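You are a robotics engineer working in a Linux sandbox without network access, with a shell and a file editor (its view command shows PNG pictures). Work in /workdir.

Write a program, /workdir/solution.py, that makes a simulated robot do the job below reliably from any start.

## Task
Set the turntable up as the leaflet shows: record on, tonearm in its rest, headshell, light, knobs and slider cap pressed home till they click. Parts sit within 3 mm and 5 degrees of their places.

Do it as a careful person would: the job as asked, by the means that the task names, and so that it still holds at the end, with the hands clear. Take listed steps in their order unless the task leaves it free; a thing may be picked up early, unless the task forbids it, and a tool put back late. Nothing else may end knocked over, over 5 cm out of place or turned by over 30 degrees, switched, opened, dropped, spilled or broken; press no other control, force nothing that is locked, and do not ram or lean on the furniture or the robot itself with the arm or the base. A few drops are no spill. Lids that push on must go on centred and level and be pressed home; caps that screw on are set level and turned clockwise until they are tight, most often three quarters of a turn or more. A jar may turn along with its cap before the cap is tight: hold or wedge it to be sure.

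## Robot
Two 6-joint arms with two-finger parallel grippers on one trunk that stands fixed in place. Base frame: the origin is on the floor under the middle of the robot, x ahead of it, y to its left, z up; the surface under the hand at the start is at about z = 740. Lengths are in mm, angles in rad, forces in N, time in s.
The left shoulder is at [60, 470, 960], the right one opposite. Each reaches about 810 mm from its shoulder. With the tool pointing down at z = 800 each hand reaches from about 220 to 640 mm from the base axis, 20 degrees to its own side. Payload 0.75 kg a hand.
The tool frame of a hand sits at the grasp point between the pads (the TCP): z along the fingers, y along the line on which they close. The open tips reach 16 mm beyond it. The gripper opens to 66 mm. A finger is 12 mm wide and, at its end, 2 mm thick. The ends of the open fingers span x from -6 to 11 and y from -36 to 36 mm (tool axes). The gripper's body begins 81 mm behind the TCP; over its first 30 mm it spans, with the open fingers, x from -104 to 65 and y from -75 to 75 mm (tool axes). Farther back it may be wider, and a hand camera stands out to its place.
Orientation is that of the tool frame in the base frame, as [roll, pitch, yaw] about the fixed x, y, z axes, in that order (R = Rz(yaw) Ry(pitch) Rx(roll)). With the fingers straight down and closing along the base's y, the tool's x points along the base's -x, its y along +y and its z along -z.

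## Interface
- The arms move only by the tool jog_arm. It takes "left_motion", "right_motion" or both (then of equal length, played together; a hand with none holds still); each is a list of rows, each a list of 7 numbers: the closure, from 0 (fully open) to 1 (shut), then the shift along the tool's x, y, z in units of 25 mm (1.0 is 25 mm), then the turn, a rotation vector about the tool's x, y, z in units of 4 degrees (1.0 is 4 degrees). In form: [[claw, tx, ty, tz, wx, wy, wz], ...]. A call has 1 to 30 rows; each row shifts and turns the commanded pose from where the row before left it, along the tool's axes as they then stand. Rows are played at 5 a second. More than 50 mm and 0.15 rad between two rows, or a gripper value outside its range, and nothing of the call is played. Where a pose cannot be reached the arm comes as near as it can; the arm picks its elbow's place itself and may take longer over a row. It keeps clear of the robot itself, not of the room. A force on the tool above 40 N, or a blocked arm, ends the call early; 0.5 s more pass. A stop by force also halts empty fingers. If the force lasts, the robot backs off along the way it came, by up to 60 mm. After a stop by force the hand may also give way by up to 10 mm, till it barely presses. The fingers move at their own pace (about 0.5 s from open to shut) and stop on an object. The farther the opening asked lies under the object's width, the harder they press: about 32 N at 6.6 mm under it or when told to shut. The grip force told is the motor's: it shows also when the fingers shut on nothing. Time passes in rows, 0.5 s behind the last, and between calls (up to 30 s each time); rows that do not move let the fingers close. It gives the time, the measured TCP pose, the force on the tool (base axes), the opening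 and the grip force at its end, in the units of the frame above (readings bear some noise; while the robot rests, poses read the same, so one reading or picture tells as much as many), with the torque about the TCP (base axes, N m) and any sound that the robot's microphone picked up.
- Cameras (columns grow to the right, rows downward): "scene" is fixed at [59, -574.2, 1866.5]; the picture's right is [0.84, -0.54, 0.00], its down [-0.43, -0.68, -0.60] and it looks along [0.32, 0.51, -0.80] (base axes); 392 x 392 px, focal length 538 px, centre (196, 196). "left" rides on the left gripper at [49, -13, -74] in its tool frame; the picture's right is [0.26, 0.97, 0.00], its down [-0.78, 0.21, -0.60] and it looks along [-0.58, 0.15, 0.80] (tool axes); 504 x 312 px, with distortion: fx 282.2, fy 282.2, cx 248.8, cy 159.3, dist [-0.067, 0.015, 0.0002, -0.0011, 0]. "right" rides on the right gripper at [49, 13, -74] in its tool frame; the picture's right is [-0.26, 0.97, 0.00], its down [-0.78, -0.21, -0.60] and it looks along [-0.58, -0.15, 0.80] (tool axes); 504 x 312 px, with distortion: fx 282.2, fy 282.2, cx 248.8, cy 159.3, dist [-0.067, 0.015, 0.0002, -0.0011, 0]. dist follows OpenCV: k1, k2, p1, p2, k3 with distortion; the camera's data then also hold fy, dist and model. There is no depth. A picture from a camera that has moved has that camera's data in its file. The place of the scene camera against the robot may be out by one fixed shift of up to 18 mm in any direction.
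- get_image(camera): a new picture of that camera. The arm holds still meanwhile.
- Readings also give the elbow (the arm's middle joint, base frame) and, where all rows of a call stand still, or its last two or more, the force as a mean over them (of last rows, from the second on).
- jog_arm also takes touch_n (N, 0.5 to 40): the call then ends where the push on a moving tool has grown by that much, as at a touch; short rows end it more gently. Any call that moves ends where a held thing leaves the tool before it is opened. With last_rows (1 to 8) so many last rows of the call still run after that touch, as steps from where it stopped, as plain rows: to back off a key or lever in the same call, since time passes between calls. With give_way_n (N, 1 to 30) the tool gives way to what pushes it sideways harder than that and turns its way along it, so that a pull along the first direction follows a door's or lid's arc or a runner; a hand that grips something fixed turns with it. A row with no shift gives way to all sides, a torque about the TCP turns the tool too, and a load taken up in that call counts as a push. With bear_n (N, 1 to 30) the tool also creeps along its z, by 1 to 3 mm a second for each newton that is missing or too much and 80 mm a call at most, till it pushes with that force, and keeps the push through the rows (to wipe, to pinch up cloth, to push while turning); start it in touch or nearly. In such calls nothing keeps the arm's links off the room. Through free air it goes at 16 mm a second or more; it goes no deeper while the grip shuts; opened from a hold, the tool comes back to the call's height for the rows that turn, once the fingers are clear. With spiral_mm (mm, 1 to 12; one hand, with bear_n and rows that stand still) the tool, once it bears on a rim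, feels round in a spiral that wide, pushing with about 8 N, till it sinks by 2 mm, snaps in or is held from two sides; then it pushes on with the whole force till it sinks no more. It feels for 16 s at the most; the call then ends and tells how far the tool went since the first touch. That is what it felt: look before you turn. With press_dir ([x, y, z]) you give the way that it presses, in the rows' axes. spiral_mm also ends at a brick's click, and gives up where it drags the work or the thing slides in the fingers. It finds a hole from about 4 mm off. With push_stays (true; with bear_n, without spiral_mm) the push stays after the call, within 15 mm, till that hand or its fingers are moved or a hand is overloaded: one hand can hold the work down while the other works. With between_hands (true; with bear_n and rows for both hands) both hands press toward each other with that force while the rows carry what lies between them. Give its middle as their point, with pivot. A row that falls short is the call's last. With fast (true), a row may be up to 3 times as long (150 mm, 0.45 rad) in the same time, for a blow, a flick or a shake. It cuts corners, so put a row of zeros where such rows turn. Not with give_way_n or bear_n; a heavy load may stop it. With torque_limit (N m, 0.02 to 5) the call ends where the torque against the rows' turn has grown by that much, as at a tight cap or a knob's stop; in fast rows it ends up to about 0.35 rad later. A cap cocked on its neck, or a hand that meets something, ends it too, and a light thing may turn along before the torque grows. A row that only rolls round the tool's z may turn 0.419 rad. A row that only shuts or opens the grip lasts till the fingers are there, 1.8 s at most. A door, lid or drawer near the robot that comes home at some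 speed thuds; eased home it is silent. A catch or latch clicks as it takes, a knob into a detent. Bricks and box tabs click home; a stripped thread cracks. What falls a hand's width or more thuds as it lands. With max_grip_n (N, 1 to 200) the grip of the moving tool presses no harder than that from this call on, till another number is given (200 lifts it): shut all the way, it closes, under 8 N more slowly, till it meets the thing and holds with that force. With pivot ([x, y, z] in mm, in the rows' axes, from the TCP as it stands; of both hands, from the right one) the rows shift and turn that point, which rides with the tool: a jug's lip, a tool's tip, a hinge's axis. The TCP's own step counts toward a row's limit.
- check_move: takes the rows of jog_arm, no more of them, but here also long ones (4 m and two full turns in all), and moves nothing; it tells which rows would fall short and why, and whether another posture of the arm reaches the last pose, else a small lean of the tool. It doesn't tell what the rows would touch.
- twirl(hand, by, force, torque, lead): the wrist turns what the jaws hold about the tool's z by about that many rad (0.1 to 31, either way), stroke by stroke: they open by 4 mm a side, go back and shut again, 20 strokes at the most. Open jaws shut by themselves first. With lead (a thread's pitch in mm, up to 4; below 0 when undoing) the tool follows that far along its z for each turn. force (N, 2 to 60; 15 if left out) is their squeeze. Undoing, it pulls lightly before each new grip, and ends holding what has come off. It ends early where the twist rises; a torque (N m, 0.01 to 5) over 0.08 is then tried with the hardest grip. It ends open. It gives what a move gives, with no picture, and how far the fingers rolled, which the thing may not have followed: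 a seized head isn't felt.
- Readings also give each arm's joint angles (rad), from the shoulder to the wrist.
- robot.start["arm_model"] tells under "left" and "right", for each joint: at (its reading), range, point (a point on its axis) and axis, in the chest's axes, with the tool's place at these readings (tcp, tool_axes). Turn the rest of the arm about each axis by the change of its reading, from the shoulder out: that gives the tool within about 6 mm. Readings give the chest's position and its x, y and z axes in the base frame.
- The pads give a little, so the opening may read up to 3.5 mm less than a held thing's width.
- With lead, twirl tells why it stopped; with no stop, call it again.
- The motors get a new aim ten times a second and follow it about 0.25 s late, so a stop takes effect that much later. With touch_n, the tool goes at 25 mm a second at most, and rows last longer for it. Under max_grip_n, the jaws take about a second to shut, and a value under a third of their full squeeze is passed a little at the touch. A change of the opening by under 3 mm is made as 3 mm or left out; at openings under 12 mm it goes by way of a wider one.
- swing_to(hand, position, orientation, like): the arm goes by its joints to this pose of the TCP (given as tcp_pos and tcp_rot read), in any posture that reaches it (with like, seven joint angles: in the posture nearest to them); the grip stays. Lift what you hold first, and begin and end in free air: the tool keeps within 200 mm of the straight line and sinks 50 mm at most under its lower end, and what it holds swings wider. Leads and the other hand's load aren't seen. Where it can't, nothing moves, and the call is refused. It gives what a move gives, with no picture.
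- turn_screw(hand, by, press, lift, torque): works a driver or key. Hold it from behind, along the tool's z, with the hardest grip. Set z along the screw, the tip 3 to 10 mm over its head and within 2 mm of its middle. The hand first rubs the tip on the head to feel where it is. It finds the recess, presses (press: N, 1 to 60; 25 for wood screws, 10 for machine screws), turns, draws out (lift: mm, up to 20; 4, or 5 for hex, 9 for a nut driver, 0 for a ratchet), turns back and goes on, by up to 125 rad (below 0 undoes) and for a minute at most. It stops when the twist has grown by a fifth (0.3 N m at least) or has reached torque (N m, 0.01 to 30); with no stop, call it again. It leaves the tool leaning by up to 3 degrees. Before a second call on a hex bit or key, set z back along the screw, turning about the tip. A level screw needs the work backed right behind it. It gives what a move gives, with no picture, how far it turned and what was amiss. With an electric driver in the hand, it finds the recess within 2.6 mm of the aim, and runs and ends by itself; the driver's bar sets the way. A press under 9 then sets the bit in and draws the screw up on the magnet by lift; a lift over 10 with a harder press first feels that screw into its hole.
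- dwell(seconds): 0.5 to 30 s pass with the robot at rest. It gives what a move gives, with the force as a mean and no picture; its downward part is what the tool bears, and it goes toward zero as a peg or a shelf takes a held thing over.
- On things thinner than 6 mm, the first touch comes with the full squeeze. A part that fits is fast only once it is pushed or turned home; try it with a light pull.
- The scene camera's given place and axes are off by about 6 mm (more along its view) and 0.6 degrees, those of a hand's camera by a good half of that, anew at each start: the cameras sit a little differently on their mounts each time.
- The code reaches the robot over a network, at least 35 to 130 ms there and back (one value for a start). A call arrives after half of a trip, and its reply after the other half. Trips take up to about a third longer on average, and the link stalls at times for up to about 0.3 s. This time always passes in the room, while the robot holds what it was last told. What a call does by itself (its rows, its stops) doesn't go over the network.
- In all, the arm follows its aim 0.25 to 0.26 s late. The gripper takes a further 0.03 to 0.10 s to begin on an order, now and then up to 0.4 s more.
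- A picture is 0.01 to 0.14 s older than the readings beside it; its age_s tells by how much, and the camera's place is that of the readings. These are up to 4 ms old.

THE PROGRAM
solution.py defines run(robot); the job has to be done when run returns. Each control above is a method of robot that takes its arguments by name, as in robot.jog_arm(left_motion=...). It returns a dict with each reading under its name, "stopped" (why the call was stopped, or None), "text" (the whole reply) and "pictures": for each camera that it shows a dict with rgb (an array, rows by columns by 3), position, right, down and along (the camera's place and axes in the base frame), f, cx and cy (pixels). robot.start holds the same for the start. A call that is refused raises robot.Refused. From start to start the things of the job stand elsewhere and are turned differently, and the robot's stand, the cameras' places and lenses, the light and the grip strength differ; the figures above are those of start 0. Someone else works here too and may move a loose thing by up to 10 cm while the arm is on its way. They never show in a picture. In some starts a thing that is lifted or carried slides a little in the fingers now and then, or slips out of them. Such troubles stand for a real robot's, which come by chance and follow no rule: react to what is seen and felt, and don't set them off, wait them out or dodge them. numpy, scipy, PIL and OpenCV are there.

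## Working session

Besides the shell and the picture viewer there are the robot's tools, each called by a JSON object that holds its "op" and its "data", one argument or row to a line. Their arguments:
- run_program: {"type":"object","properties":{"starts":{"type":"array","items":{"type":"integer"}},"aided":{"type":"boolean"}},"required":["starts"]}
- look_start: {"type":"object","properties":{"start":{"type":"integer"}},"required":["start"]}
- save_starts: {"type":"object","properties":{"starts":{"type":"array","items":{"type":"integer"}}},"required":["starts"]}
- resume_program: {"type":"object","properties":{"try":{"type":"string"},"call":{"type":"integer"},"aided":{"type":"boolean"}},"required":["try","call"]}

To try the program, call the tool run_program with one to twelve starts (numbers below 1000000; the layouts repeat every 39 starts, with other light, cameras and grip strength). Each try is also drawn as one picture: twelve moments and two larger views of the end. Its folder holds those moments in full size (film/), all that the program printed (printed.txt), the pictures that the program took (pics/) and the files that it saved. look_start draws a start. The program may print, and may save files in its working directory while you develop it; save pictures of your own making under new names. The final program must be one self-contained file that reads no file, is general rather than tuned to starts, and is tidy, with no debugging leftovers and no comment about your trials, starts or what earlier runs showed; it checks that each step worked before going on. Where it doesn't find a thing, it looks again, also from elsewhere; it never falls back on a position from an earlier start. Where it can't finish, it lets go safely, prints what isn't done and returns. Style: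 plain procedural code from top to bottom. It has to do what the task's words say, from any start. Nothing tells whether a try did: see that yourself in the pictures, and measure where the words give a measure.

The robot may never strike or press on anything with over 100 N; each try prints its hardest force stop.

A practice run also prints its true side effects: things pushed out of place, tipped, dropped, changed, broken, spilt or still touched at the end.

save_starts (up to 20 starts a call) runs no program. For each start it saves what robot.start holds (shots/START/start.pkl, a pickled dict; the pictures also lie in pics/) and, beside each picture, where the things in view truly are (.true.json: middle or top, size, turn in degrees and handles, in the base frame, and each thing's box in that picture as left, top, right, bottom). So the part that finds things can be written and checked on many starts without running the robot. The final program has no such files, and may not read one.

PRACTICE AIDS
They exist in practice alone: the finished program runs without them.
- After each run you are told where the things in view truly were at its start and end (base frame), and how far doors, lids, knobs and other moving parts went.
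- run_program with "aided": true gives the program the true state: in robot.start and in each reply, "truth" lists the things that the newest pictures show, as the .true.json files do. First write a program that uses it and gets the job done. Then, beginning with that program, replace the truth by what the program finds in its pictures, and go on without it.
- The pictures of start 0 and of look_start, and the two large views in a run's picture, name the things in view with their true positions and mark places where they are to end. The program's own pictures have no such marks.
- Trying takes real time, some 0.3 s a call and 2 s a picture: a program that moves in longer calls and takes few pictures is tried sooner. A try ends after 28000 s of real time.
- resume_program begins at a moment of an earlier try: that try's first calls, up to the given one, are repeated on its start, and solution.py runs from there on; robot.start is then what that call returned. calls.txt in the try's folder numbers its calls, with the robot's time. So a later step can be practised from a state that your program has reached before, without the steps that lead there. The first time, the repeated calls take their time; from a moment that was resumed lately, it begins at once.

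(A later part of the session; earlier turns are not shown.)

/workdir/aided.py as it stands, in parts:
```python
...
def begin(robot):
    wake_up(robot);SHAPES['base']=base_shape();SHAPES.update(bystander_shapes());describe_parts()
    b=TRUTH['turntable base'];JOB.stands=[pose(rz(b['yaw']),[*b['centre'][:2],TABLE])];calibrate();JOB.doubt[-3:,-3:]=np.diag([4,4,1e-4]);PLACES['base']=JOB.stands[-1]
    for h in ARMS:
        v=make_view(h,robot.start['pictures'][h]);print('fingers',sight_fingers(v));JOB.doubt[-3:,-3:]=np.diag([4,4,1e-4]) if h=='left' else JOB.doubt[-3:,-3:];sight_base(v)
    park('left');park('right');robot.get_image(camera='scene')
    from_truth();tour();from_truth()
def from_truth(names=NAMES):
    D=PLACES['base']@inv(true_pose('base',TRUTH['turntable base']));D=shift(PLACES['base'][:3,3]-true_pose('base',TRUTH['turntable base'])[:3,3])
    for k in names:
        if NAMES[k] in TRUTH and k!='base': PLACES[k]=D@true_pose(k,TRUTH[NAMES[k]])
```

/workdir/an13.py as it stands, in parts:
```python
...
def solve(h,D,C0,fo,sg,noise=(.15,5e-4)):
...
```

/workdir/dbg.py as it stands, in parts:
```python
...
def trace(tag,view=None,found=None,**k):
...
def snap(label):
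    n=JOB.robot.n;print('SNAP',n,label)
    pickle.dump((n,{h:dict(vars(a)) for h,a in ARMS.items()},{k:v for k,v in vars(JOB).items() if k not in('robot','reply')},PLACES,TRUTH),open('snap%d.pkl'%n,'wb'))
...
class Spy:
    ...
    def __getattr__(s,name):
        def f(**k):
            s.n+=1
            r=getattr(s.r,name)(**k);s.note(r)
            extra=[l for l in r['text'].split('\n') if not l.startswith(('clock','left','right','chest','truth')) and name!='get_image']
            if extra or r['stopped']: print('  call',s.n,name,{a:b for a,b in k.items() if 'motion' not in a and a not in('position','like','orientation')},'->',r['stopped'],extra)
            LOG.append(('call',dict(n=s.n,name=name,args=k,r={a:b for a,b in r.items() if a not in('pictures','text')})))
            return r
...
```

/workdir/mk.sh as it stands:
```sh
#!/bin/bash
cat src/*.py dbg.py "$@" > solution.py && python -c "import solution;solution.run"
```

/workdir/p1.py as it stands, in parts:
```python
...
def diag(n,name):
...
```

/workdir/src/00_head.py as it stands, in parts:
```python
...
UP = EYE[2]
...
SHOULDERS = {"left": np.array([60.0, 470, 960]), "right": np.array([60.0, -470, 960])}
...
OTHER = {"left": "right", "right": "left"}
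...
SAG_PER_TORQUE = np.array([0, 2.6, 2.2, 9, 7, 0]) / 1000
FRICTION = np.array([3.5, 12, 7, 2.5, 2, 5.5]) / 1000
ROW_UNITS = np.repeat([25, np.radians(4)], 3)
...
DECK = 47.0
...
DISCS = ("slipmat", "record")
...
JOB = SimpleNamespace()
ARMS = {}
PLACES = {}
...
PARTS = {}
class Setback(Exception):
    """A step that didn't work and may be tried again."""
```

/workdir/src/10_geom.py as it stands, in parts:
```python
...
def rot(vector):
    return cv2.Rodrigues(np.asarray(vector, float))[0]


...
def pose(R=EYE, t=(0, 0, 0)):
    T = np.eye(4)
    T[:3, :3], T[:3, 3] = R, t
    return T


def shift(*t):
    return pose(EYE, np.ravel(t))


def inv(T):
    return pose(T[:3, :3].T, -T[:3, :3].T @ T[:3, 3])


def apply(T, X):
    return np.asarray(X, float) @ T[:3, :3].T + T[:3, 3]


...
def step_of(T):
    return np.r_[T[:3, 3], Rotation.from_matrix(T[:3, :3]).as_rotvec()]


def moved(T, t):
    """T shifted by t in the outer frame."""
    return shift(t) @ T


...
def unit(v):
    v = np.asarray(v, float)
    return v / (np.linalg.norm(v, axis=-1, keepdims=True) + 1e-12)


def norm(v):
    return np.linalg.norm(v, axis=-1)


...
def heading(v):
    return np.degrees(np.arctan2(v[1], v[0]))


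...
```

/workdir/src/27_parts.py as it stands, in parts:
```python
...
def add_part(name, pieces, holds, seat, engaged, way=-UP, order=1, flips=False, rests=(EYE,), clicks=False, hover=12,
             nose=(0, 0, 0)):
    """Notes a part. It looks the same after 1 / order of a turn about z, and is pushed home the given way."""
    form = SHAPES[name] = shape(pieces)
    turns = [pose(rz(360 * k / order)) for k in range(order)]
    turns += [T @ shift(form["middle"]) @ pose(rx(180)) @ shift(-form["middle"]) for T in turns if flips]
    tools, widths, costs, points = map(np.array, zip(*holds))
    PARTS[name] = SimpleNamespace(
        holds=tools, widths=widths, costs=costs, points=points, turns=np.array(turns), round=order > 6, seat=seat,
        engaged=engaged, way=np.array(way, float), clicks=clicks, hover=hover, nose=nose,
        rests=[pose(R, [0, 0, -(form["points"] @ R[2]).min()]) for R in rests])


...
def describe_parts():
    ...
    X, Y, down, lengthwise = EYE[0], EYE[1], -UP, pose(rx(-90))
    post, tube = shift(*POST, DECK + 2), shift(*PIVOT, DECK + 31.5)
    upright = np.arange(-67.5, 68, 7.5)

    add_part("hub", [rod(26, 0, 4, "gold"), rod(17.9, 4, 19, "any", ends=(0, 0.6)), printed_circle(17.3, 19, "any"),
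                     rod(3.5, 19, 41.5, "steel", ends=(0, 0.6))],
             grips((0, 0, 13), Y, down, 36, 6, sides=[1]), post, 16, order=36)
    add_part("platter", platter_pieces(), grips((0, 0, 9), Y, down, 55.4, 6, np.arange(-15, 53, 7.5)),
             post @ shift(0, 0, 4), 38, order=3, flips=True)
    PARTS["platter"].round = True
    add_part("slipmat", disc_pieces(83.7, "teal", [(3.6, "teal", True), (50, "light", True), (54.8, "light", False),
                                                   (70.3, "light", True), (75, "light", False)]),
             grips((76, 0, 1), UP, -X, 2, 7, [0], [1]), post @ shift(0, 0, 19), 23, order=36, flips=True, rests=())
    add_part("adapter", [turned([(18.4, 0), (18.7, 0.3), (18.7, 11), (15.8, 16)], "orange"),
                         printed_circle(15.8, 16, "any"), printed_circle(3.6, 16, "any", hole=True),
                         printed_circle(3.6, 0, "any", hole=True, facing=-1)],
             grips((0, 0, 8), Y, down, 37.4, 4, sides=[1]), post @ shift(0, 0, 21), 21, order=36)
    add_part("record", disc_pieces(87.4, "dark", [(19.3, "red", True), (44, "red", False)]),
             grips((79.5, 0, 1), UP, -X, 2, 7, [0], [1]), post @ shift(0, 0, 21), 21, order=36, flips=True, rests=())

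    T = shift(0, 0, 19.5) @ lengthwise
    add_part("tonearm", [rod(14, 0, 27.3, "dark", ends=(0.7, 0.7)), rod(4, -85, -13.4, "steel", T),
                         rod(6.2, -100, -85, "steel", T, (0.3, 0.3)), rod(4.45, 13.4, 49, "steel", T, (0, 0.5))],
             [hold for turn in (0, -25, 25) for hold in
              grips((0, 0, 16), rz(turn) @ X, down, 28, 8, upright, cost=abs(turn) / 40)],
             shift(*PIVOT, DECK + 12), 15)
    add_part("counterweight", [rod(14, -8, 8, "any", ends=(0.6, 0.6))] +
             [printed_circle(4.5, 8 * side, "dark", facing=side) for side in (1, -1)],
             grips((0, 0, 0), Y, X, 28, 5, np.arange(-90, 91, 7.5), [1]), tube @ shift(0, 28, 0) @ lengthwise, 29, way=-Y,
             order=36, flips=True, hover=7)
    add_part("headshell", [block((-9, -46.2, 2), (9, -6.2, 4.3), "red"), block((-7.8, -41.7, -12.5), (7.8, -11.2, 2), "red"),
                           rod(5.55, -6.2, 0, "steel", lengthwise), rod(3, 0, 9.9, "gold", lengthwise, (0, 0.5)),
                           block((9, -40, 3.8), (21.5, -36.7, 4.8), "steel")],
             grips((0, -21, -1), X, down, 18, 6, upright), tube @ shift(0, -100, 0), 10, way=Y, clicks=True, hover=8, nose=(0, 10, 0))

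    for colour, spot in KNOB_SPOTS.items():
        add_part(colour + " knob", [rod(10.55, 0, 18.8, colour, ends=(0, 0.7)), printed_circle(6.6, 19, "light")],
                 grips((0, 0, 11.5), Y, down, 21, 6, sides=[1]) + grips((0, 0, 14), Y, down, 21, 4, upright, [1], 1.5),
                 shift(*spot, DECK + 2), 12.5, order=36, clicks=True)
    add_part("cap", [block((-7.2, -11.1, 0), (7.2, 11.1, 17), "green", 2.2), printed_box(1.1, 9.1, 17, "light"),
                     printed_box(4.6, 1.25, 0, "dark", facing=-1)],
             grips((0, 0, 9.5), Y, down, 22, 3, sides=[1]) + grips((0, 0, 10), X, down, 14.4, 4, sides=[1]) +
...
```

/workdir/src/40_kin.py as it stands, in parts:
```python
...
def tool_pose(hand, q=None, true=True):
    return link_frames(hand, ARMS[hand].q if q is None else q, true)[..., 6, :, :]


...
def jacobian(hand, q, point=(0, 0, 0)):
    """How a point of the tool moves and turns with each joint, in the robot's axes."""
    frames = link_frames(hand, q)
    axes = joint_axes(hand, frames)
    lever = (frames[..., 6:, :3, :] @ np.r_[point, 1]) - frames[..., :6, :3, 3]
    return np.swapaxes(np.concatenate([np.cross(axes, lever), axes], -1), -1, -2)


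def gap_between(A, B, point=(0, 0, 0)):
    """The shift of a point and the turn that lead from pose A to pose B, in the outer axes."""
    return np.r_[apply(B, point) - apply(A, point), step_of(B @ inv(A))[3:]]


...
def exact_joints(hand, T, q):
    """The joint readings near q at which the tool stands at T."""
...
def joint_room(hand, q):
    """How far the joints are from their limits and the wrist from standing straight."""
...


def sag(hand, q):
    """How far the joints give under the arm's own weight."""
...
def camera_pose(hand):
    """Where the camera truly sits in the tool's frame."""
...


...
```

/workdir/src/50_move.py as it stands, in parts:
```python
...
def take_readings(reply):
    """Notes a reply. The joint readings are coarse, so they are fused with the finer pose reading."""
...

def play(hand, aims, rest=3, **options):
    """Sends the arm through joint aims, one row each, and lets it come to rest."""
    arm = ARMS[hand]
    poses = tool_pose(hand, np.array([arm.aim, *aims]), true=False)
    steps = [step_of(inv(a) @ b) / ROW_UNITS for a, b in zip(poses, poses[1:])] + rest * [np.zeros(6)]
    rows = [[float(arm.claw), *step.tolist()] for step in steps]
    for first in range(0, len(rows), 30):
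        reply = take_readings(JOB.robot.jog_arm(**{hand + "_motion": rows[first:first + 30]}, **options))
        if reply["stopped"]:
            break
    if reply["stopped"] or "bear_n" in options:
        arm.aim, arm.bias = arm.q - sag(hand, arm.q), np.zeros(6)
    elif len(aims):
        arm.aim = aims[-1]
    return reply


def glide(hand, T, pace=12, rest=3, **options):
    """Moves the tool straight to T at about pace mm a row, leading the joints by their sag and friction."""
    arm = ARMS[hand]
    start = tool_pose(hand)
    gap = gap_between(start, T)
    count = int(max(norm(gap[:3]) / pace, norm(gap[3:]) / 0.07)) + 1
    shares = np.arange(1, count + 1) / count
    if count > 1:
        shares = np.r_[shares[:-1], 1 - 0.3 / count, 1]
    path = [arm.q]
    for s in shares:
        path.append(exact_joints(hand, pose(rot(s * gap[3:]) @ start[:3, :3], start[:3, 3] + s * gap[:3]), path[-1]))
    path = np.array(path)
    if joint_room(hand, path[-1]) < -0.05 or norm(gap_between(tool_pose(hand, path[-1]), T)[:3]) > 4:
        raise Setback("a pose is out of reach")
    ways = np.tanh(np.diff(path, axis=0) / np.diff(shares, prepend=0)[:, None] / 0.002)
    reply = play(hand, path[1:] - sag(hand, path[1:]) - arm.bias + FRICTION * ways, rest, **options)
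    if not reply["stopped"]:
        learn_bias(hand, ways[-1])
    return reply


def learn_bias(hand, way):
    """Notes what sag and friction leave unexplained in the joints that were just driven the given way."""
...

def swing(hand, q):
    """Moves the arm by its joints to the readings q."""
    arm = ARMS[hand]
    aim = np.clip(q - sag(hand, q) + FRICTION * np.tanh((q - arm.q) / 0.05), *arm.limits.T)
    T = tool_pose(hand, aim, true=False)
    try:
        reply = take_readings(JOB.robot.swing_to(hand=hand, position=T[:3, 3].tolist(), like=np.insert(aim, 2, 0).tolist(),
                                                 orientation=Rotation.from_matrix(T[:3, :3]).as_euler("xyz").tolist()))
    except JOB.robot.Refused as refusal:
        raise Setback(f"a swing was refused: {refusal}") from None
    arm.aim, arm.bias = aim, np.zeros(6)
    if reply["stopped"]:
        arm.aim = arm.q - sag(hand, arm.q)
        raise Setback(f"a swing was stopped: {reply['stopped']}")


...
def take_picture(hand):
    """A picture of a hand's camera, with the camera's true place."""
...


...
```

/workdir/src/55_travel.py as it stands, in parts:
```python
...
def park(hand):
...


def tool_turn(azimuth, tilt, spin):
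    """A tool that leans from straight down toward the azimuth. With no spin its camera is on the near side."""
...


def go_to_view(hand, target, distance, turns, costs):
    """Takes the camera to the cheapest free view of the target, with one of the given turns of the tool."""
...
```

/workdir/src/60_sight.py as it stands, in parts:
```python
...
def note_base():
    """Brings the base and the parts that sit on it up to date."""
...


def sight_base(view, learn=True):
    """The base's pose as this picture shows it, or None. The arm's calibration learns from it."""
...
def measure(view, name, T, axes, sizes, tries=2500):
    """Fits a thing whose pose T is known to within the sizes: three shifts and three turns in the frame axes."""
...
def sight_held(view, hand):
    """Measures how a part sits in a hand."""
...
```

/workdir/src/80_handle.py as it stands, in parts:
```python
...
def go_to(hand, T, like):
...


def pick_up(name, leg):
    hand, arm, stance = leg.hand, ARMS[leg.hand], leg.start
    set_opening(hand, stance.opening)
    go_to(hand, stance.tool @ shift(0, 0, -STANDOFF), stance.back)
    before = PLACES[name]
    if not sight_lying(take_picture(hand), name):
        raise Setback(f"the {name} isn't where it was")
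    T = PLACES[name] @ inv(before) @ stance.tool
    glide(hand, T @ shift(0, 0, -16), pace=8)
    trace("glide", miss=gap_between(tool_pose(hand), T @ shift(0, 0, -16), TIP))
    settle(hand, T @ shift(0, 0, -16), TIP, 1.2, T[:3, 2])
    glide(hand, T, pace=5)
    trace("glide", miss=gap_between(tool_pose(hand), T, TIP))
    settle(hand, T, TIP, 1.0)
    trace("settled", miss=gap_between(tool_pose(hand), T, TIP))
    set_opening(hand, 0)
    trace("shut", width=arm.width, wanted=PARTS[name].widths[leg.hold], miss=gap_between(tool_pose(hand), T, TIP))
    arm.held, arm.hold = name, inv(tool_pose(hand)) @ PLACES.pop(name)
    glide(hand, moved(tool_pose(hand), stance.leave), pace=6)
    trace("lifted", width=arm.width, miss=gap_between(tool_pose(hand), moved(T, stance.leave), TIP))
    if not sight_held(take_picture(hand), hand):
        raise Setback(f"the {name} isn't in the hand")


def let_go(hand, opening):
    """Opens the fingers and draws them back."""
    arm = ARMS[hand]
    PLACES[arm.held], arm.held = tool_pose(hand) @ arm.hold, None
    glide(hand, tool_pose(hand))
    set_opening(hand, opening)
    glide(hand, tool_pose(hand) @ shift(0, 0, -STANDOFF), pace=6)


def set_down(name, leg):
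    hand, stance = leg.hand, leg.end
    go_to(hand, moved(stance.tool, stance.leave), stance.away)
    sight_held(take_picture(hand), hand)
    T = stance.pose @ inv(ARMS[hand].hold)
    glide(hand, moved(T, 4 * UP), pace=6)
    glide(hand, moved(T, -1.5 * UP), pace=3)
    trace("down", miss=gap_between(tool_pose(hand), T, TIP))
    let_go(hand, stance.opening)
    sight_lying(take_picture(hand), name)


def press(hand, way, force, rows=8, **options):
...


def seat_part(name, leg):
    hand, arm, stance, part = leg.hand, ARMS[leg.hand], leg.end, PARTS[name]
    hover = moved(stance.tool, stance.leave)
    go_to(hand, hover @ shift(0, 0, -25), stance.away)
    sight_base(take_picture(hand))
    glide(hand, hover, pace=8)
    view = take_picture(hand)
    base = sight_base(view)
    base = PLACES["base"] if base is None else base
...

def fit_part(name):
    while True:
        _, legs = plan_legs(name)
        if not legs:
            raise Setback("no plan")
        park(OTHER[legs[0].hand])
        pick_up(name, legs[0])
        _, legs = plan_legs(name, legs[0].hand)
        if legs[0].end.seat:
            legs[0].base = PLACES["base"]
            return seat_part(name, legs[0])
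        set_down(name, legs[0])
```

```bash
cd /workdir; python - <<'E'
s=open('/workdir/src/50_move.py').read()
a=s.index('def play(');b=s.index('def swing(')
s=s[:a]+'''def play(hand, aims, rest=3, **options):
    """Sends the arm through joint aims, one row each, and lets it come to rest."""
    arm = ARMS[hand]
    poses = tool_pose(hand, np.array([arm.aim, *aims]), true=False)
    steps = [step_of(inv(a) @ b) / ROW_UNITS for a, b in zip(poses, poses[1:])] + rest * [np.zeros(6)]
    rows = [[float(arm.claw), *step.tolist()] for step in steps]
    for first in range(0, len(rows), 30):
        reply = take_readings(JOB.robot.jog_arm(**{hand + "_motion": rows[first:first + 30]}, **options))
        if reply["stopped"]:
            break
    if reply["stopped"] or "bear_n" in options:
        arm.aim = arm.q - sag(hand, arm.q)
    elif len(aims):
        arm.aim = aims[-1]
    return reply


def aim_for(hand, q, way):
    """The aim that brings the joints to q when they go the given way: it leads them by their sag and friction."""
    return q - sag(hand, q) - ARMS[hand].bias + FRICTION * way


def learn_bias(hand, before, way):
    """Notes what sag and friction leave unexplained in the joints that have just moved the way they were driven."""
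    arm = ARMS[hand]
    slipped = (arm.q - before) * way > 0.002
    arm.bias = np.clip(arm.bias + 0.55 * slipped * (aim_for(hand, arm.q, way) - arm.aim), -0.03, 0.03)


def glide(hand, T, pace=12, rest=3, free=True):
    """Moves the tool straight to T at about pace mm a row. If it is free of any touch, the joints' bias is learnt."""
    arm = ARMS[hand]
    start, path = tool_pose(hand), [arm.q]
    gap = gap_between(start, T)
    count = int(max(norm(gap[:3]) / pace, norm(gap[3:]) / 0.07)) + 1
    shares = np.arange(1, count + 1) / count
    for s in shares:
        path.append(exact_joints(hand, pose(rot(s * gap[3:]) @ start[:3, :3], start[:3, 3] + s * gap[:3]), path[-1]))
    path = np.array(path)
    if joint_room(hand, path[-1]) < -0.1 or norm(gap_between(tool_pose(hand, path[-1]), T)[:3]) > 4:
        raise Setback("a pose is out of reach")
    ways = np.tanh(np.diff(path, axis=0) * count / 0.0015)
    if play(hand, aim_for(hand, path[1:], ways), rest)["stopped"]:
        raise Setback(f"the hand was stopped: {JOB.reply['stopped']}")
    if free:
        learn_bias(hand, path[0], ways[-1])


def settle(hand, T, point, within, axis=np.zeros(3), tries=6):
    """Nudges the tool till the given point of it lies where T has it. Small misses along the axis don't count."""
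    arm = ARMS[hand]
    for attempt in range(tries + 1):
        gap = gap_between(tool_pose(hand), T, point)
        gap[:3] -= axis * np.clip(gap[:3] @ axis, -1, 1)
        if norm(gap[:3]) < within and norm(gap[3:]) < 0.02 or attempt == tries:
            return norm(gap[:3])
        J = jacobian(hand, arm.q, point) * np.repeat([1, 40], 3)[:, None]
        damping = np.diag([15, 15, 15, 90, 90, 20]) ** 2
        step = 0.8 * np.linalg.solve(J.T @ J + damping, J.T @ (gap * np.repeat([1, 40], 3)))
        way, before = np.sign(step) * (np.abs(step) * norm(J.T) > 0.2), arm.q
        aim = aim_for(hand, arm.q + step, 0.85 * way)
        aim = np.where(way * (aim - arm.aim) < np.abs(step), arm.aim + step * np.abs(way), aim)
        if play(hand, [aim], rest=2)["stopped"]:
            raise Setback(f"the hand was stopped: {JOB.reply['stopped']}")
        learn_bias(hand, before, way)


'''+s[b:]
s=s.replace("aim = np.clip(q - sag(hand, q) + FRICTION * np.tanh((q - arm.q) / 0.05), *arm.limits.T)","before, way = arm.q, np.tanh((q - arm.q) / 0.05)\n    aim = np.clip(aim_for(hand, q, way), *arm.limits.T)")
s=s.replace("    arm.aim, arm.bias = aim, np.zeros(6)\n","    arm.aim = aim\n").replace("before, way = arm.q, np.tanh((q - arm.q) / 0.05)\n    aim = np.clip(aim_for(hand, q, way), *arm.limits.T)","aim = np.clip(aim_for(hand, q, np.tanh((q - arm.q) / 0.05)), *arm.limits.T)")
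open('/workdir/src/50_move.py','w').write(s)
s=open('/workdir/src/00_head.py').read()
s=s.replace("FRICTION = np.array([3.5, 12, 7, 2.5, 2, 5.5]) / 1000","FRICTION = np.array([4, 12.5, 7.5, 2.5, 2.5, 4]) / 1000")
open('/workdir/src/00_head.py','w').write(s)
s=open('/workdir/src/27_parts.py').read()
s=s.replace("post @ shift(0, 0, 4), 38, order=3, flips=True)","post @ shift(0, 0, 4), 15, order=3, flips=True, hover=35, host=\"hub\")")
s=s.replace("post @ shift(0, 0, 19), 23, order=36, flips=True, rests=())","post @ shift(0, 0, 19), 13, order=36, flips=True, rests=(), host=\"hub\")")
s=s.replace("post @ shift(0, 0, 21), 21, order=36)","post @ shift(0, 0, 21), 21, order=36, host=\"hub\")")
s=s.replace("post @ shift(0, 0, 21), 21, order=36, flips=True, rests=())","post @ shift(0, 0, 21), 11, order=36, flips=True, rests=(), host=\"adapter\")")
s=s.replace("flips=True, hover=7)","flips=True, hover=7, host=\"tonearm\")").replace("nose=(0, 10, 0))","nose=(0, 10, 0), host=\"tonearm\")")
s=s.replace("nose=(0, 0, 0))","nose=(0, 0, 0), host=None)").replace("nose=nose,","nose=nose, host=host,")
open('/workdir/src/27_parts.py','w').write(s)
s=open('/workdir/src/80_handle.py').read()
a=s.index('def seat_part(');b=s.index('def fit_part(')
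s=s[:a]+'''def seat_frame(view, name):
    """The base as the picture shows it, shifted by as much as the part that takes the named one sits off its place."""
    base, host = sight_base(view), PARTS[name].host
    base = PLACES["base"] if base is None else base
    if host not in JOB.seated:
        return base
    nominal, T = PARTS[host].seat, base @ JOB.seated[host]
    found = measure(view, host, T, shift(T[:3, 3]), [0.4, 0.4, 0.4, 0.004, 0.004, 0.008], tries=300)
    actual = inv(base) @ found.T if found.good else JOB.seated[host]
    trace("host", off=actual[:3, 3] - nominal[:3, 3])
    return base @ (shift(actual[:3, 3] - nominal[:3, 3]) if PARTS[host].round else actual @ inv(nominal))


def come_close(hand, entry, way, nose, hover):
    """Comes up to the entry in steps that all go the same way, so that no joint has to turn back at the end."""
    for left in (0.6 * hover, 0.3 * hover, 0):
        glide(hand, moved(entry, -way * left), pace=4)
        trace("close", miss=gap_between(tool_pose(hand), moved(entry, -way * left), nose))
    settle(hand, entry, nose, 0.6, way, tries=4)


def look_at_result(name, hand):
    part = PARTS[name]
    view = take_picture(hand)
    base = sight_base(view)
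    base = PLACES["base"] if base is None else base
    found = measure(view, name, PLACES[name], shift(PLACES[name][:3, 3]), [2, 2, 2, 0.04, 0.04, 0.04])
    JOB.seated[name] = inv(base) @ found.T
    trace("result", off=(inv(base) @ found.T)[:3, 3] - part.seat[:3, 3], tilt=np.degrees(np.arccos(min(1, abs((base @ part.seat)[:3, 2] @ found.T[:3, 2])))))
    note_base()


def seat_part(name, leg):
    hand, arm, stance, part = leg.hand, ARMS[leg.hand], leg.end, PARTS[name]
    hover = moved(stance.tool, stance.leave)
    go_to(hand, hover @ shift(0, 0, -25), stance.away)
    sight_base(take_picture(hand))
    glide(hand, hover, pace=8)
    view = take_picture(hand)
    base = seat_frame(view, name)
    sight_held(view, hand)
    way = base[:3, :3] @ part.way
    T = base @ inv(leg.base) @ stance.pose @ inv(arm.hold)
    nose = apply(arm.hold, part.nose)

    def off():
        gap = gap_between(T, tool_pose(hand), nose)
        return np.r_[gap[:3] @ base[:3, :3], np.degrees(gap[3:] @ base[:3, :3])]

    come_close(hand, moved(T, -way * (part.engaged + 1.5)), way, nose, min(part.hover, 12) - 1.5)
    trace("settled", off=off())
    for depth in np.linspace(part.engaged, 0, int(part.engaged / 7) + 2)[1:]:
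        glide(hand, moved(T, -way * depth), pace=3, free=False)
        trace("in", depth=depth, off=off(), force=arm.force)
        if -off()[:3] @ part.way > max(depth + 2.5, part.engaged - 3):
            press(hand, way, 4, spiral_mm=4)
            trace("spiral", off=off(), force=arm.force)
            break
    if name == "counterweight":
        glide(hand, T, pace=3, free=False)
        trace("back", off=off(), force=arm.force)
    for force in (4, 8, 12, 16, 20, 25, 30) if part.clicks else () if name == "counterweight" else (4,):
        press(hand, way, force, rows=5)
        trace("pressed", n=force, off=off(), force=arm.force)
        if "click" in JOB.reply["text"]:
            break
    let_go(hand, stance.opening)
    look_at_result(name, hand)


def watch(hand, target, distance):
    """Takes a camera to a view from well above."""
    azimuth = heading(target - SHOULDERS[hand])
    choices = list(product(range(-40, 41, 20), range(0, 61, 10), range(0, 360, 30)))
    turns = [tool_turn(azimuth + a, tilt, spin) for a, tilt, spin in choices]
    aim = camera_pose(hand)[:3, :3] @ unit([0, -0.24, 1])
    return go_to_view(hand, target, distance, turns, [np.arccos(-(R @ aim)[2]) * 4 for R in turns])


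def lay_disc(name, leg):
    hand, arm, stance, part = leg.hand, ARMS[leg.hand], leg.end, PARTS[name]
    watcher = OTHER[hand]
    hover = moved(stance.tool, stance.leave)
    go_to(hand, moved(hover, 25 * UP), stance.away)
    glide(hand, hover, pace=8)
    watch(watcher, apply(PLACES["base"], (-30, 5, DECK + 40)), 270)

    def look(sizes):
        view = take_picture(watcher)
        base = seat_frame(view, name)
        found = measure(view, name, tool_pose(hand) @ arm.hold, tool_pose(hand) @ shift(0, 0, 85), sizes)
        trace("disc", change=step_of(inv(tool_pose(hand)) @ found.T @ inv(arm.hold)), off=(inv(base @ part.seat) @ found.T)[:3, 3])
        return base, found.T

    base, disc = look([4, 2, 4, 0.04, 0.01, 0.04])
    arm.hold = inv(tool_pose(hand)) @ disc
    centre = apply(arm.hold, (0, 0, 1))
    goal = apply(base @ inv(leg.base) @ stance.pose, (0, 0, 1))
    T = moved(stance.tool, goal - apply(stance.tool, centre))
    come_close(hand, moved(T, UP * (part.engaged + 1.5)), -UP, centre, 10)
    look([1, 1, 1, 0.01, 0.01, 0.01])
    for depth in (part.engaged - 3, 5, 0):
        glide(hand, moved(T, UP * depth), pace=3, free=False)
        trace("in", depth=depth, miss=gap_between(tool_pose(hand), moved(T, UP * depth), centre))
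    look([2, 5, 2, 0.08, 0.01, 0.03])
    let_go(hand, 14)
    PLACES[name] = base @ part.seat
    look_at_result(name, watcher)


'''+s[b:]
s=s.replace("return seat_part(name, legs[0])","return (lay_disc if name in DISCS else seat_part)(name, legs[0])")
s=s.replace('''    if not sight_held(take_picture(hand), hand):
        raise''','''    if not sight_held(take_picture(hand), hand) and name not in DISCS:
        raise''')
s=s.replace("    glide(hand, tool_pose(hand))\n","    glide(hand, tool_pose(hand), free=False)\n").replace("pace=3)\n    trace(\"down\"","pace=3, free=False)\n    trace(\"down\"")
s=s.replace("    glide(hand, moved(tool_pose(hand), stance.leave), pace=6)","    glide(hand, moved(tool_pose(hand), stance.leave), pace=6)")
open('/workdir/src/80_handle.py','w').write(s)
s=open('/workdir/dbg.py').read()
s=s.replace("""if extra or r['stopped']: print('  call',s.n,name,{a:b for a,b in k.items() if 'motion' not in a and a not in('position','like','orientation')},'->',r['stopped'],extra)""","""if extra or r['stopped']: print('     call',s.n,name,*[e[:150] for e in extra or [r['stopped']]],[a for a in r if not a.startswith(('left','right','chest')) and a not in('stopped','text','clock','pictures','truth')] or '')""")
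open('/workdir/dbg.py','w').write(s)
E
cat > e4.py <<'E'
def job(robot):
    begin(robot)
    for name in PARTS:
        snap(name)
        for k in range(2):
            from_truth([name])
            try: fit_part(name);break
            except Setback as e:
                print('SETBACK',e)
                if any(a.held for a in ARMS.values()): return
                for h in ARMS: park(h)
                robot.get_image(camera='scene')
E
./mk.sh aided.py e4.py
```

```text
(no output)
```

{"op": "run_program", "data": {
  "starts": [34],
  "aided": true
}}

```text
start 34: the program crashed; ended at 130 s after 103 calls; force stops 0; side effects: sd mat is still touched; picture: runs/016_start34/film.png
truly, at the start (base frame, mm): turntable base middle [409.0, 17.0, 780.0], turned -96.0 degrees; spindle hub middle [217.0, 132.0, 761.0], turned -94.0 degrees; platter middle [287.0, 290.0, 747.0], turned -83.0 degrees; slipmat middle [503.0, 296.0, 832.0], turned -94.0 degrees; single adapter middle [203.0, -48.0, 748.0], turned -88.0 degrees; vinyl record middle [561.0, 292.0, 835.0], turned -94.0 degrees; tonearm middle [429.0, -189.0, 753.0], turned -94.0 degrees; counterweight middle [371.0, -258.0, 770.0], turned -91.0 degrees; headshell middle [271.0, -198.0, 749.0], turned -97.0 degrees; target light middle [378.0, -329.0, 747.0], turned 121.0 degrees; yellow knob middle [252.0, -258.0, 749.0], turned 51.0 degrees; blue knob middle [238.0, 51.0, 749.0], turned 85.0 degrees; slider cap middle [565.0, -265.0, 747.0], turned -84.0 degrees; record rack middle [533.0, 294.0, 760.0], turned -94.0 degrees; parts block middle [396.0, -257.0, 750.0], turned -91.0 degrees; leaflet middle [712.0, -54.0, 873.0], turned -97.0 degrees
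truly, at the end (base frame, mm): turntable base middle [409.0, 17.0, 780.0], turned -96.0 degrees; spindle hub middle [217.0, 132.0, 761.0], turned -94.0 degrees; platter middle [430.0, 74.0, 792.0], turned 135.0 degrees; slipmat middle [504.0, 296.0, 870.0], turned -94.0 degrees; single adapter middle [203.0, -48.0, 748.0], turned -88.0 degrees; vinyl record middle [561.0, 292.0, 835.0], turned -94.0 degrees; tonearm middle [429.0, -189.0, 753.0], turned -94.0 degrees; counterweight middle [371.0, -258.0, 770.0], turned -91.0 degrees; headshell middle [271.0, -198.0, 749.0], turned -97.0 degrees; target light middle [378.0, -329.0, 747.0], turned 121.0 degrees; red knob middle [209.0, -119.0, 749.0], turned 122.0 degrees; yellow knob middle [252.0, -258.0, 749.0], turned 51.0 degrees; blue knob middle [238.0, 51.0, 749.0], turned 85.0 degrees; slider cap middle [565.0, -265.0, 747.0], turned -84.0 degrees; record rack middle [533.0, 294.0, 760.0], turned -94.0 degrees; leaflet middle [712.0, -54.0, 873.0], turned -97.0 degrees

  53   60 PLAN platter 1.3 L0/0(cam above)
  57   65 platter v16 support 0.77 count 594 surprise 1.6
  58   67 glide miss [1.4 0.1 1.9 -0.1 -0.3 0.3]
  61   71 glide miss [-0.7 0.4 0.5 0.0 0.2 0.0]
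  61   71 settled miss [-0.7 0.4 0.5 0.0 0.2 0.0]
  62   73 shut width 55.8 wanted 55.4 miss [-1.0 0.4 0.5 -0.2 0.0 0.2]
  63   75 lifted width 55.8 miss [0.3 -0.4 1.4 -0.3 -0.3 0.3]
  64   75 platter v17 support 0.67 count 537 surprise 1.5
  64   75 hold change [0.1 0.9 -0.1 0.3 -0.1 0.1]
  64   75 PLAN platter 0.3 L0/0(cam above)
  68   80 base v18 support 0.97 count 159 surprise 0.5
  70   82 base v19 support 0.72 count 117 surprise 0.5
  70   82 platter v19 support 0.66 count 536 surprise 0.4
  70   82 hold change [-0.4 -0.2 0.2 -0.3 0.0 -0.1]
  71   85 close miss [-1.7 -1.6 0.3 -0.2 0.1 -0.1]
  72   86 close miss [0.5 -0.2 0.0 0.1 -0.2 -0.1]
  73   88 close miss [-0.8 -1.5 0.6 -0.1 0.3 -0.2]
  77   92 settled off [1.1 0.1 16.0 0.3 -0.0 0.2]
  78   94 in depth 10.0 off [0.5 -0.3 10.2 0.1 0.1 0.1] force [0.3 -0.8 -1.2]
  79   96 in depth 5.0 off [-0.1 -1.1 4.0 0.1 0.2 0.1] force [-0.5 0.5 -0.8]
  80   97 in depth 0.0 off [1.1 -0.3 -0.3 -0.0 -0.1 0.1] force [-7.0 7.3 -1.9]
  81   99 pressed n 4 off [2.8 1.9 -6.4 0.4 -0.4 0.1] force [-5.3 5.5 0.3]
  85  104 base v20 support 0.84 count 331 surprise 0.5
  85  104 platter v20 support 0.70 count 548 surprise 0.9
  85  104 result off [4.3 2.9 -6.8] tilt 0.2
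SNAP 85 slipmat
  85  104 PLAN slipmat 3.1 L0/84(cam above)
  90  112 slipmat v21 support 0.98 count 115 surprise 0.7
  91  115 glide miss [0.2 1.0 -5.5 0.2 0.6 0.0]
  94  119 glide miss [-0.6 -0.2 -1.2 0.2 0.2 -0.0]
 100  126 settled miss [-0.3 0.5 0.5 -0.1 -0.1 0.2]
 101  128 shut width 1.0 wanted 2 miss [-1.0 0.7 0.7 0.0 0.0 0.2]
 102  130 lifted width 1.0 miss [-1.8 0.4 0.3 -0.2 -0.1 0.1]
 103  130 slipmat v22 support 0.90 count 85 surprise 2.5
 103  130 hold change [0.2 -1.2 2.5 0.0 2.8 -0.1]
 103  130 PLAN slipmat inf 
Traceback (most recent call last):
  File "solution.py", line 1448, in run
    try: job(robot)
         ~~~^^^^^^^
  File "solution.py", line 1477, in job
    try: fit_part(name);break
         ~~~~~~~~^^^^^^
  File "solution.py", line 1381, in fit_part
    if legs[0].end.seat:
       ~~~~^^^
IndexError: list index out of range
```

```bash
cd /workdir && ls && wc -l src/*.py dbg.py aided.py e4.py && cat mk.sh && sed -n 1,80p runs/016_start34/printed.txt
```

```text
aided.py
an1.py
an10.py
an11.py
an12.py
an13.py
an2.py
an3.py
an4.py
an5.py
an6.py
an7.py
an8.py
an9.py
arm0.py
ba.py
basem.py
cal8.pkl
cal9.pkl
cal9_13.pkl
cal9_19.pkl
cal9_23.pkl
d2.py
d3.py
d4.py
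dbg.py
dev.py
e1.py
e2.py
e3.py
e4.py
e5.py
explib.py
fing.py
g8.pkl
g8_3.pkl
g8_4.pkl
g8_5.pkl
g8_6.pkl
head.py
kin.py
m0.py
m1.py
m2.py
m3.py
m4.py
m5.py
mk.sh
p0.py
p0s.py
p1.py
pics
poses8.pkl
rec.py
runs
sheet.py
shots
show.py
solution.py
src
start0
summ.py
t1.py
truthmap.py
v
xl.py
   63 src/00_head.py
   82 src/10_geom.py
  116 src/20_shapes.py
   68 src/25_base.py
   93 src/27_parts.py
  164 src/30_fit.py
  129 src/40_kin.py
  137 src/50_move.py
  127 src/55_travel.py
   86 src/60_sight.py
  141 src/70_plan.py
  180 src/80_handle.py
   63 dbg.py
   21 aided.py
   12 e4.py
 1482 total
#!/bin/bash
cat src/*.py dbg.py "$@" > solution.py && python -c "import solution;solution.run"
fingers True
   0    0 base v0 support 0.98 count 257 surprise 0.4
fingers True
   0    0 base v1 support 0.99 count 312 surprise 1.5
   6    8 base v2 support 0.96 count 537 surprise 1.3
   9   11 base v3 support 0.97 count 597 surprise 0.8
  12   15 base v4 support 0.97 count 485 surprise 0.7
  15   18 base v5 support 0.97 count 529 surprise 0.6
  18   21 base v6 support 0.95 count 459 surprise 0.4
  21   24 base v7 support 0.97 count 519 surprise 0.4
  24   28 base v8 support 0.96 count 466 surprise 0.6
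right [-26.78   2.71   3.92  73.52  36.65 -52.53] [ 0.62 -0.88  2.24] [-0.85  2.83  8.06] [0, 0, 1, 1, 1, 0, 1, 0, 0, 0, 0]
  28   34 base v9 support 0.96 count 547 surprise 0.3
  31   37 base v10 support 0.97 count 511 surprise 0.7
  34   42 base v11 support 0.95 count 522 surprise 0.9
  37   44 base v12 support 0.94 count 477 surprise 0.5
  40   48 base v13 support 0.96 count 445 surprise 1.0
  43   50 base v14 support 0.98 count 447 surprise 0.6
  46   54 base v15 support 0.93 count 444 surprise 0.5
left [  0.14  -0.66   5.39 -13.06   8.93  -0.91] [-0.61  1.86  1.95] [ 1.57 -0.16  1.07] [0, 0, 1, 1, 1, 0, 1, 0, 0, 0, 0, 0, 0, 1, 2, 2, 1, 0]
SNAP 46 hub
  46   54 PLAN hub 0.4 L7/7(cam above)
SETBACK a swing was refused: it found no way there; nothing moved
  50   58 PLAN hub 0.4 L7/7(cam above)
SETBACK a swing was refused: it found no way there; nothing moved
SNAP 53 platter
  53   60 PLAN platter 1.3 L0/0(cam above)
  57   65 platter v16 support 0.77 count 594 surprise 1.6
  58   67 glide miss [1.4 0.1 1.9 -0.1 -0.3 0.3]
  61   71 glide miss [-0.7 0.4 0.5 0.0 0.2 0.0]
  61   71 settled miss [-0.7 0.4 0.5 0.0 0.2 0.0]
  62   73 shut width 55.8 wanted 55.4 miss [-1.0 0.4 0.5 -0.2 0.0 0.2]
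  63   75 lifted width 55.8 miss [0.3 -0.4 1.4 -0.3 -0.3 0.3]
  64   75 platter v17 support 0.67 count 537 surprise 1.5
  64   75 hold change [0.1 0.9 -0.1 0.3 -0.1 0.1]
  64   75 PLAN platter 0.3 L0/0(cam above)
  68   80 base v18 support 0.97 count 159 surprise 0.5
  70   82 base v19 support 0.72 count 117 surprise 0.5
  70   82 platter v19 support 0.66 count 536 surprise 0.4
  70   82 hold change [-0.4 -0.2 0.2 -0.3 0.0 -0.1]
  71   85 close miss [-1.7 -1.6 0.3 -0.2 0.1 -0.1]
  72   86 close miss [0.5 -0.2 0.0 0.1 -0.2 -0.1]
  73   88 close miss [-0.8 -1.5 0.6 -0.1 0.3 -0.2]
  77   92 settled off [1.1 0.1 16.0 0.3 -0.0 0.2]
  78   94 in depth 10.0 off [0.5 -0.3 10.2 0.1 0.1 0.1] force [0.3 -0.8 -1.2]
  79   96 in depth 5.0 off [-0.1 -1.1 4.0 0.1 0.2 0.1] force [-0.5 0.5 -0.8]
  80   97 in depth 0.0 off [1.1 -0.3 -0.3 -0.0 -0.1 0.1] force [-7.0 7.3 -1.9]
  81   99 pressed n 4 off [2.8 1.9 -6.4 0.4 -0.4 0.1] force [-5.3 5.5 0.3]
  85  104 base v20 support 0.84 count 331 surprise 0.5
  85  104 platter v20 support 0.70 count 548 surprise 0.9
  85  104 result off [4.3 2.9 -6.8] tilt 0.2
SNAP 85 slipmat
  85  104 PLAN slipmat 3.1 L0/84(cam above)
  90  112 slipmat v21 support 0.98 count 115 surprise 0.7
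  91  115 glide miss [0.2 1.0 -5.5 0.2 0.6 0.0]
  94  119 glide miss [-0.6 -0.2 -1.2 0.2 0.2 -0.0]
 100  126 settled miss [-0.3 0.5 0.5 -0.1 -0.1 0.2]
 101  128 shut width 1.0 wanted 2 miss [-1.0 0.7 0.7 0.0 0.0 0.2]
 102  130 lifted width 1.0 miss [-1.8 0.4 0.3 -0.2 -0.1 0.1]
 103  130 slipmat v22 support 0.90 count 85 surprise 2.5
 103  130 hold change [0.2 -1.2 2.5 0.0 2.8 -0.1]
 103  130 PLAN slipmat inf 
Traceback (most recent call last):
  File "solution.py", line 1448, in run
    try: job(robot)
         ~~~^^^^^^^
  File "solution.py", line 1477, in job
    try: fit_part(name);break
         ~~~~~~~~^^^^^^
  File "solution.py", line 1381, in fit_part
    if legs[0].end.seat:
       ~~~~^^^
IndexError: list index out of range
```

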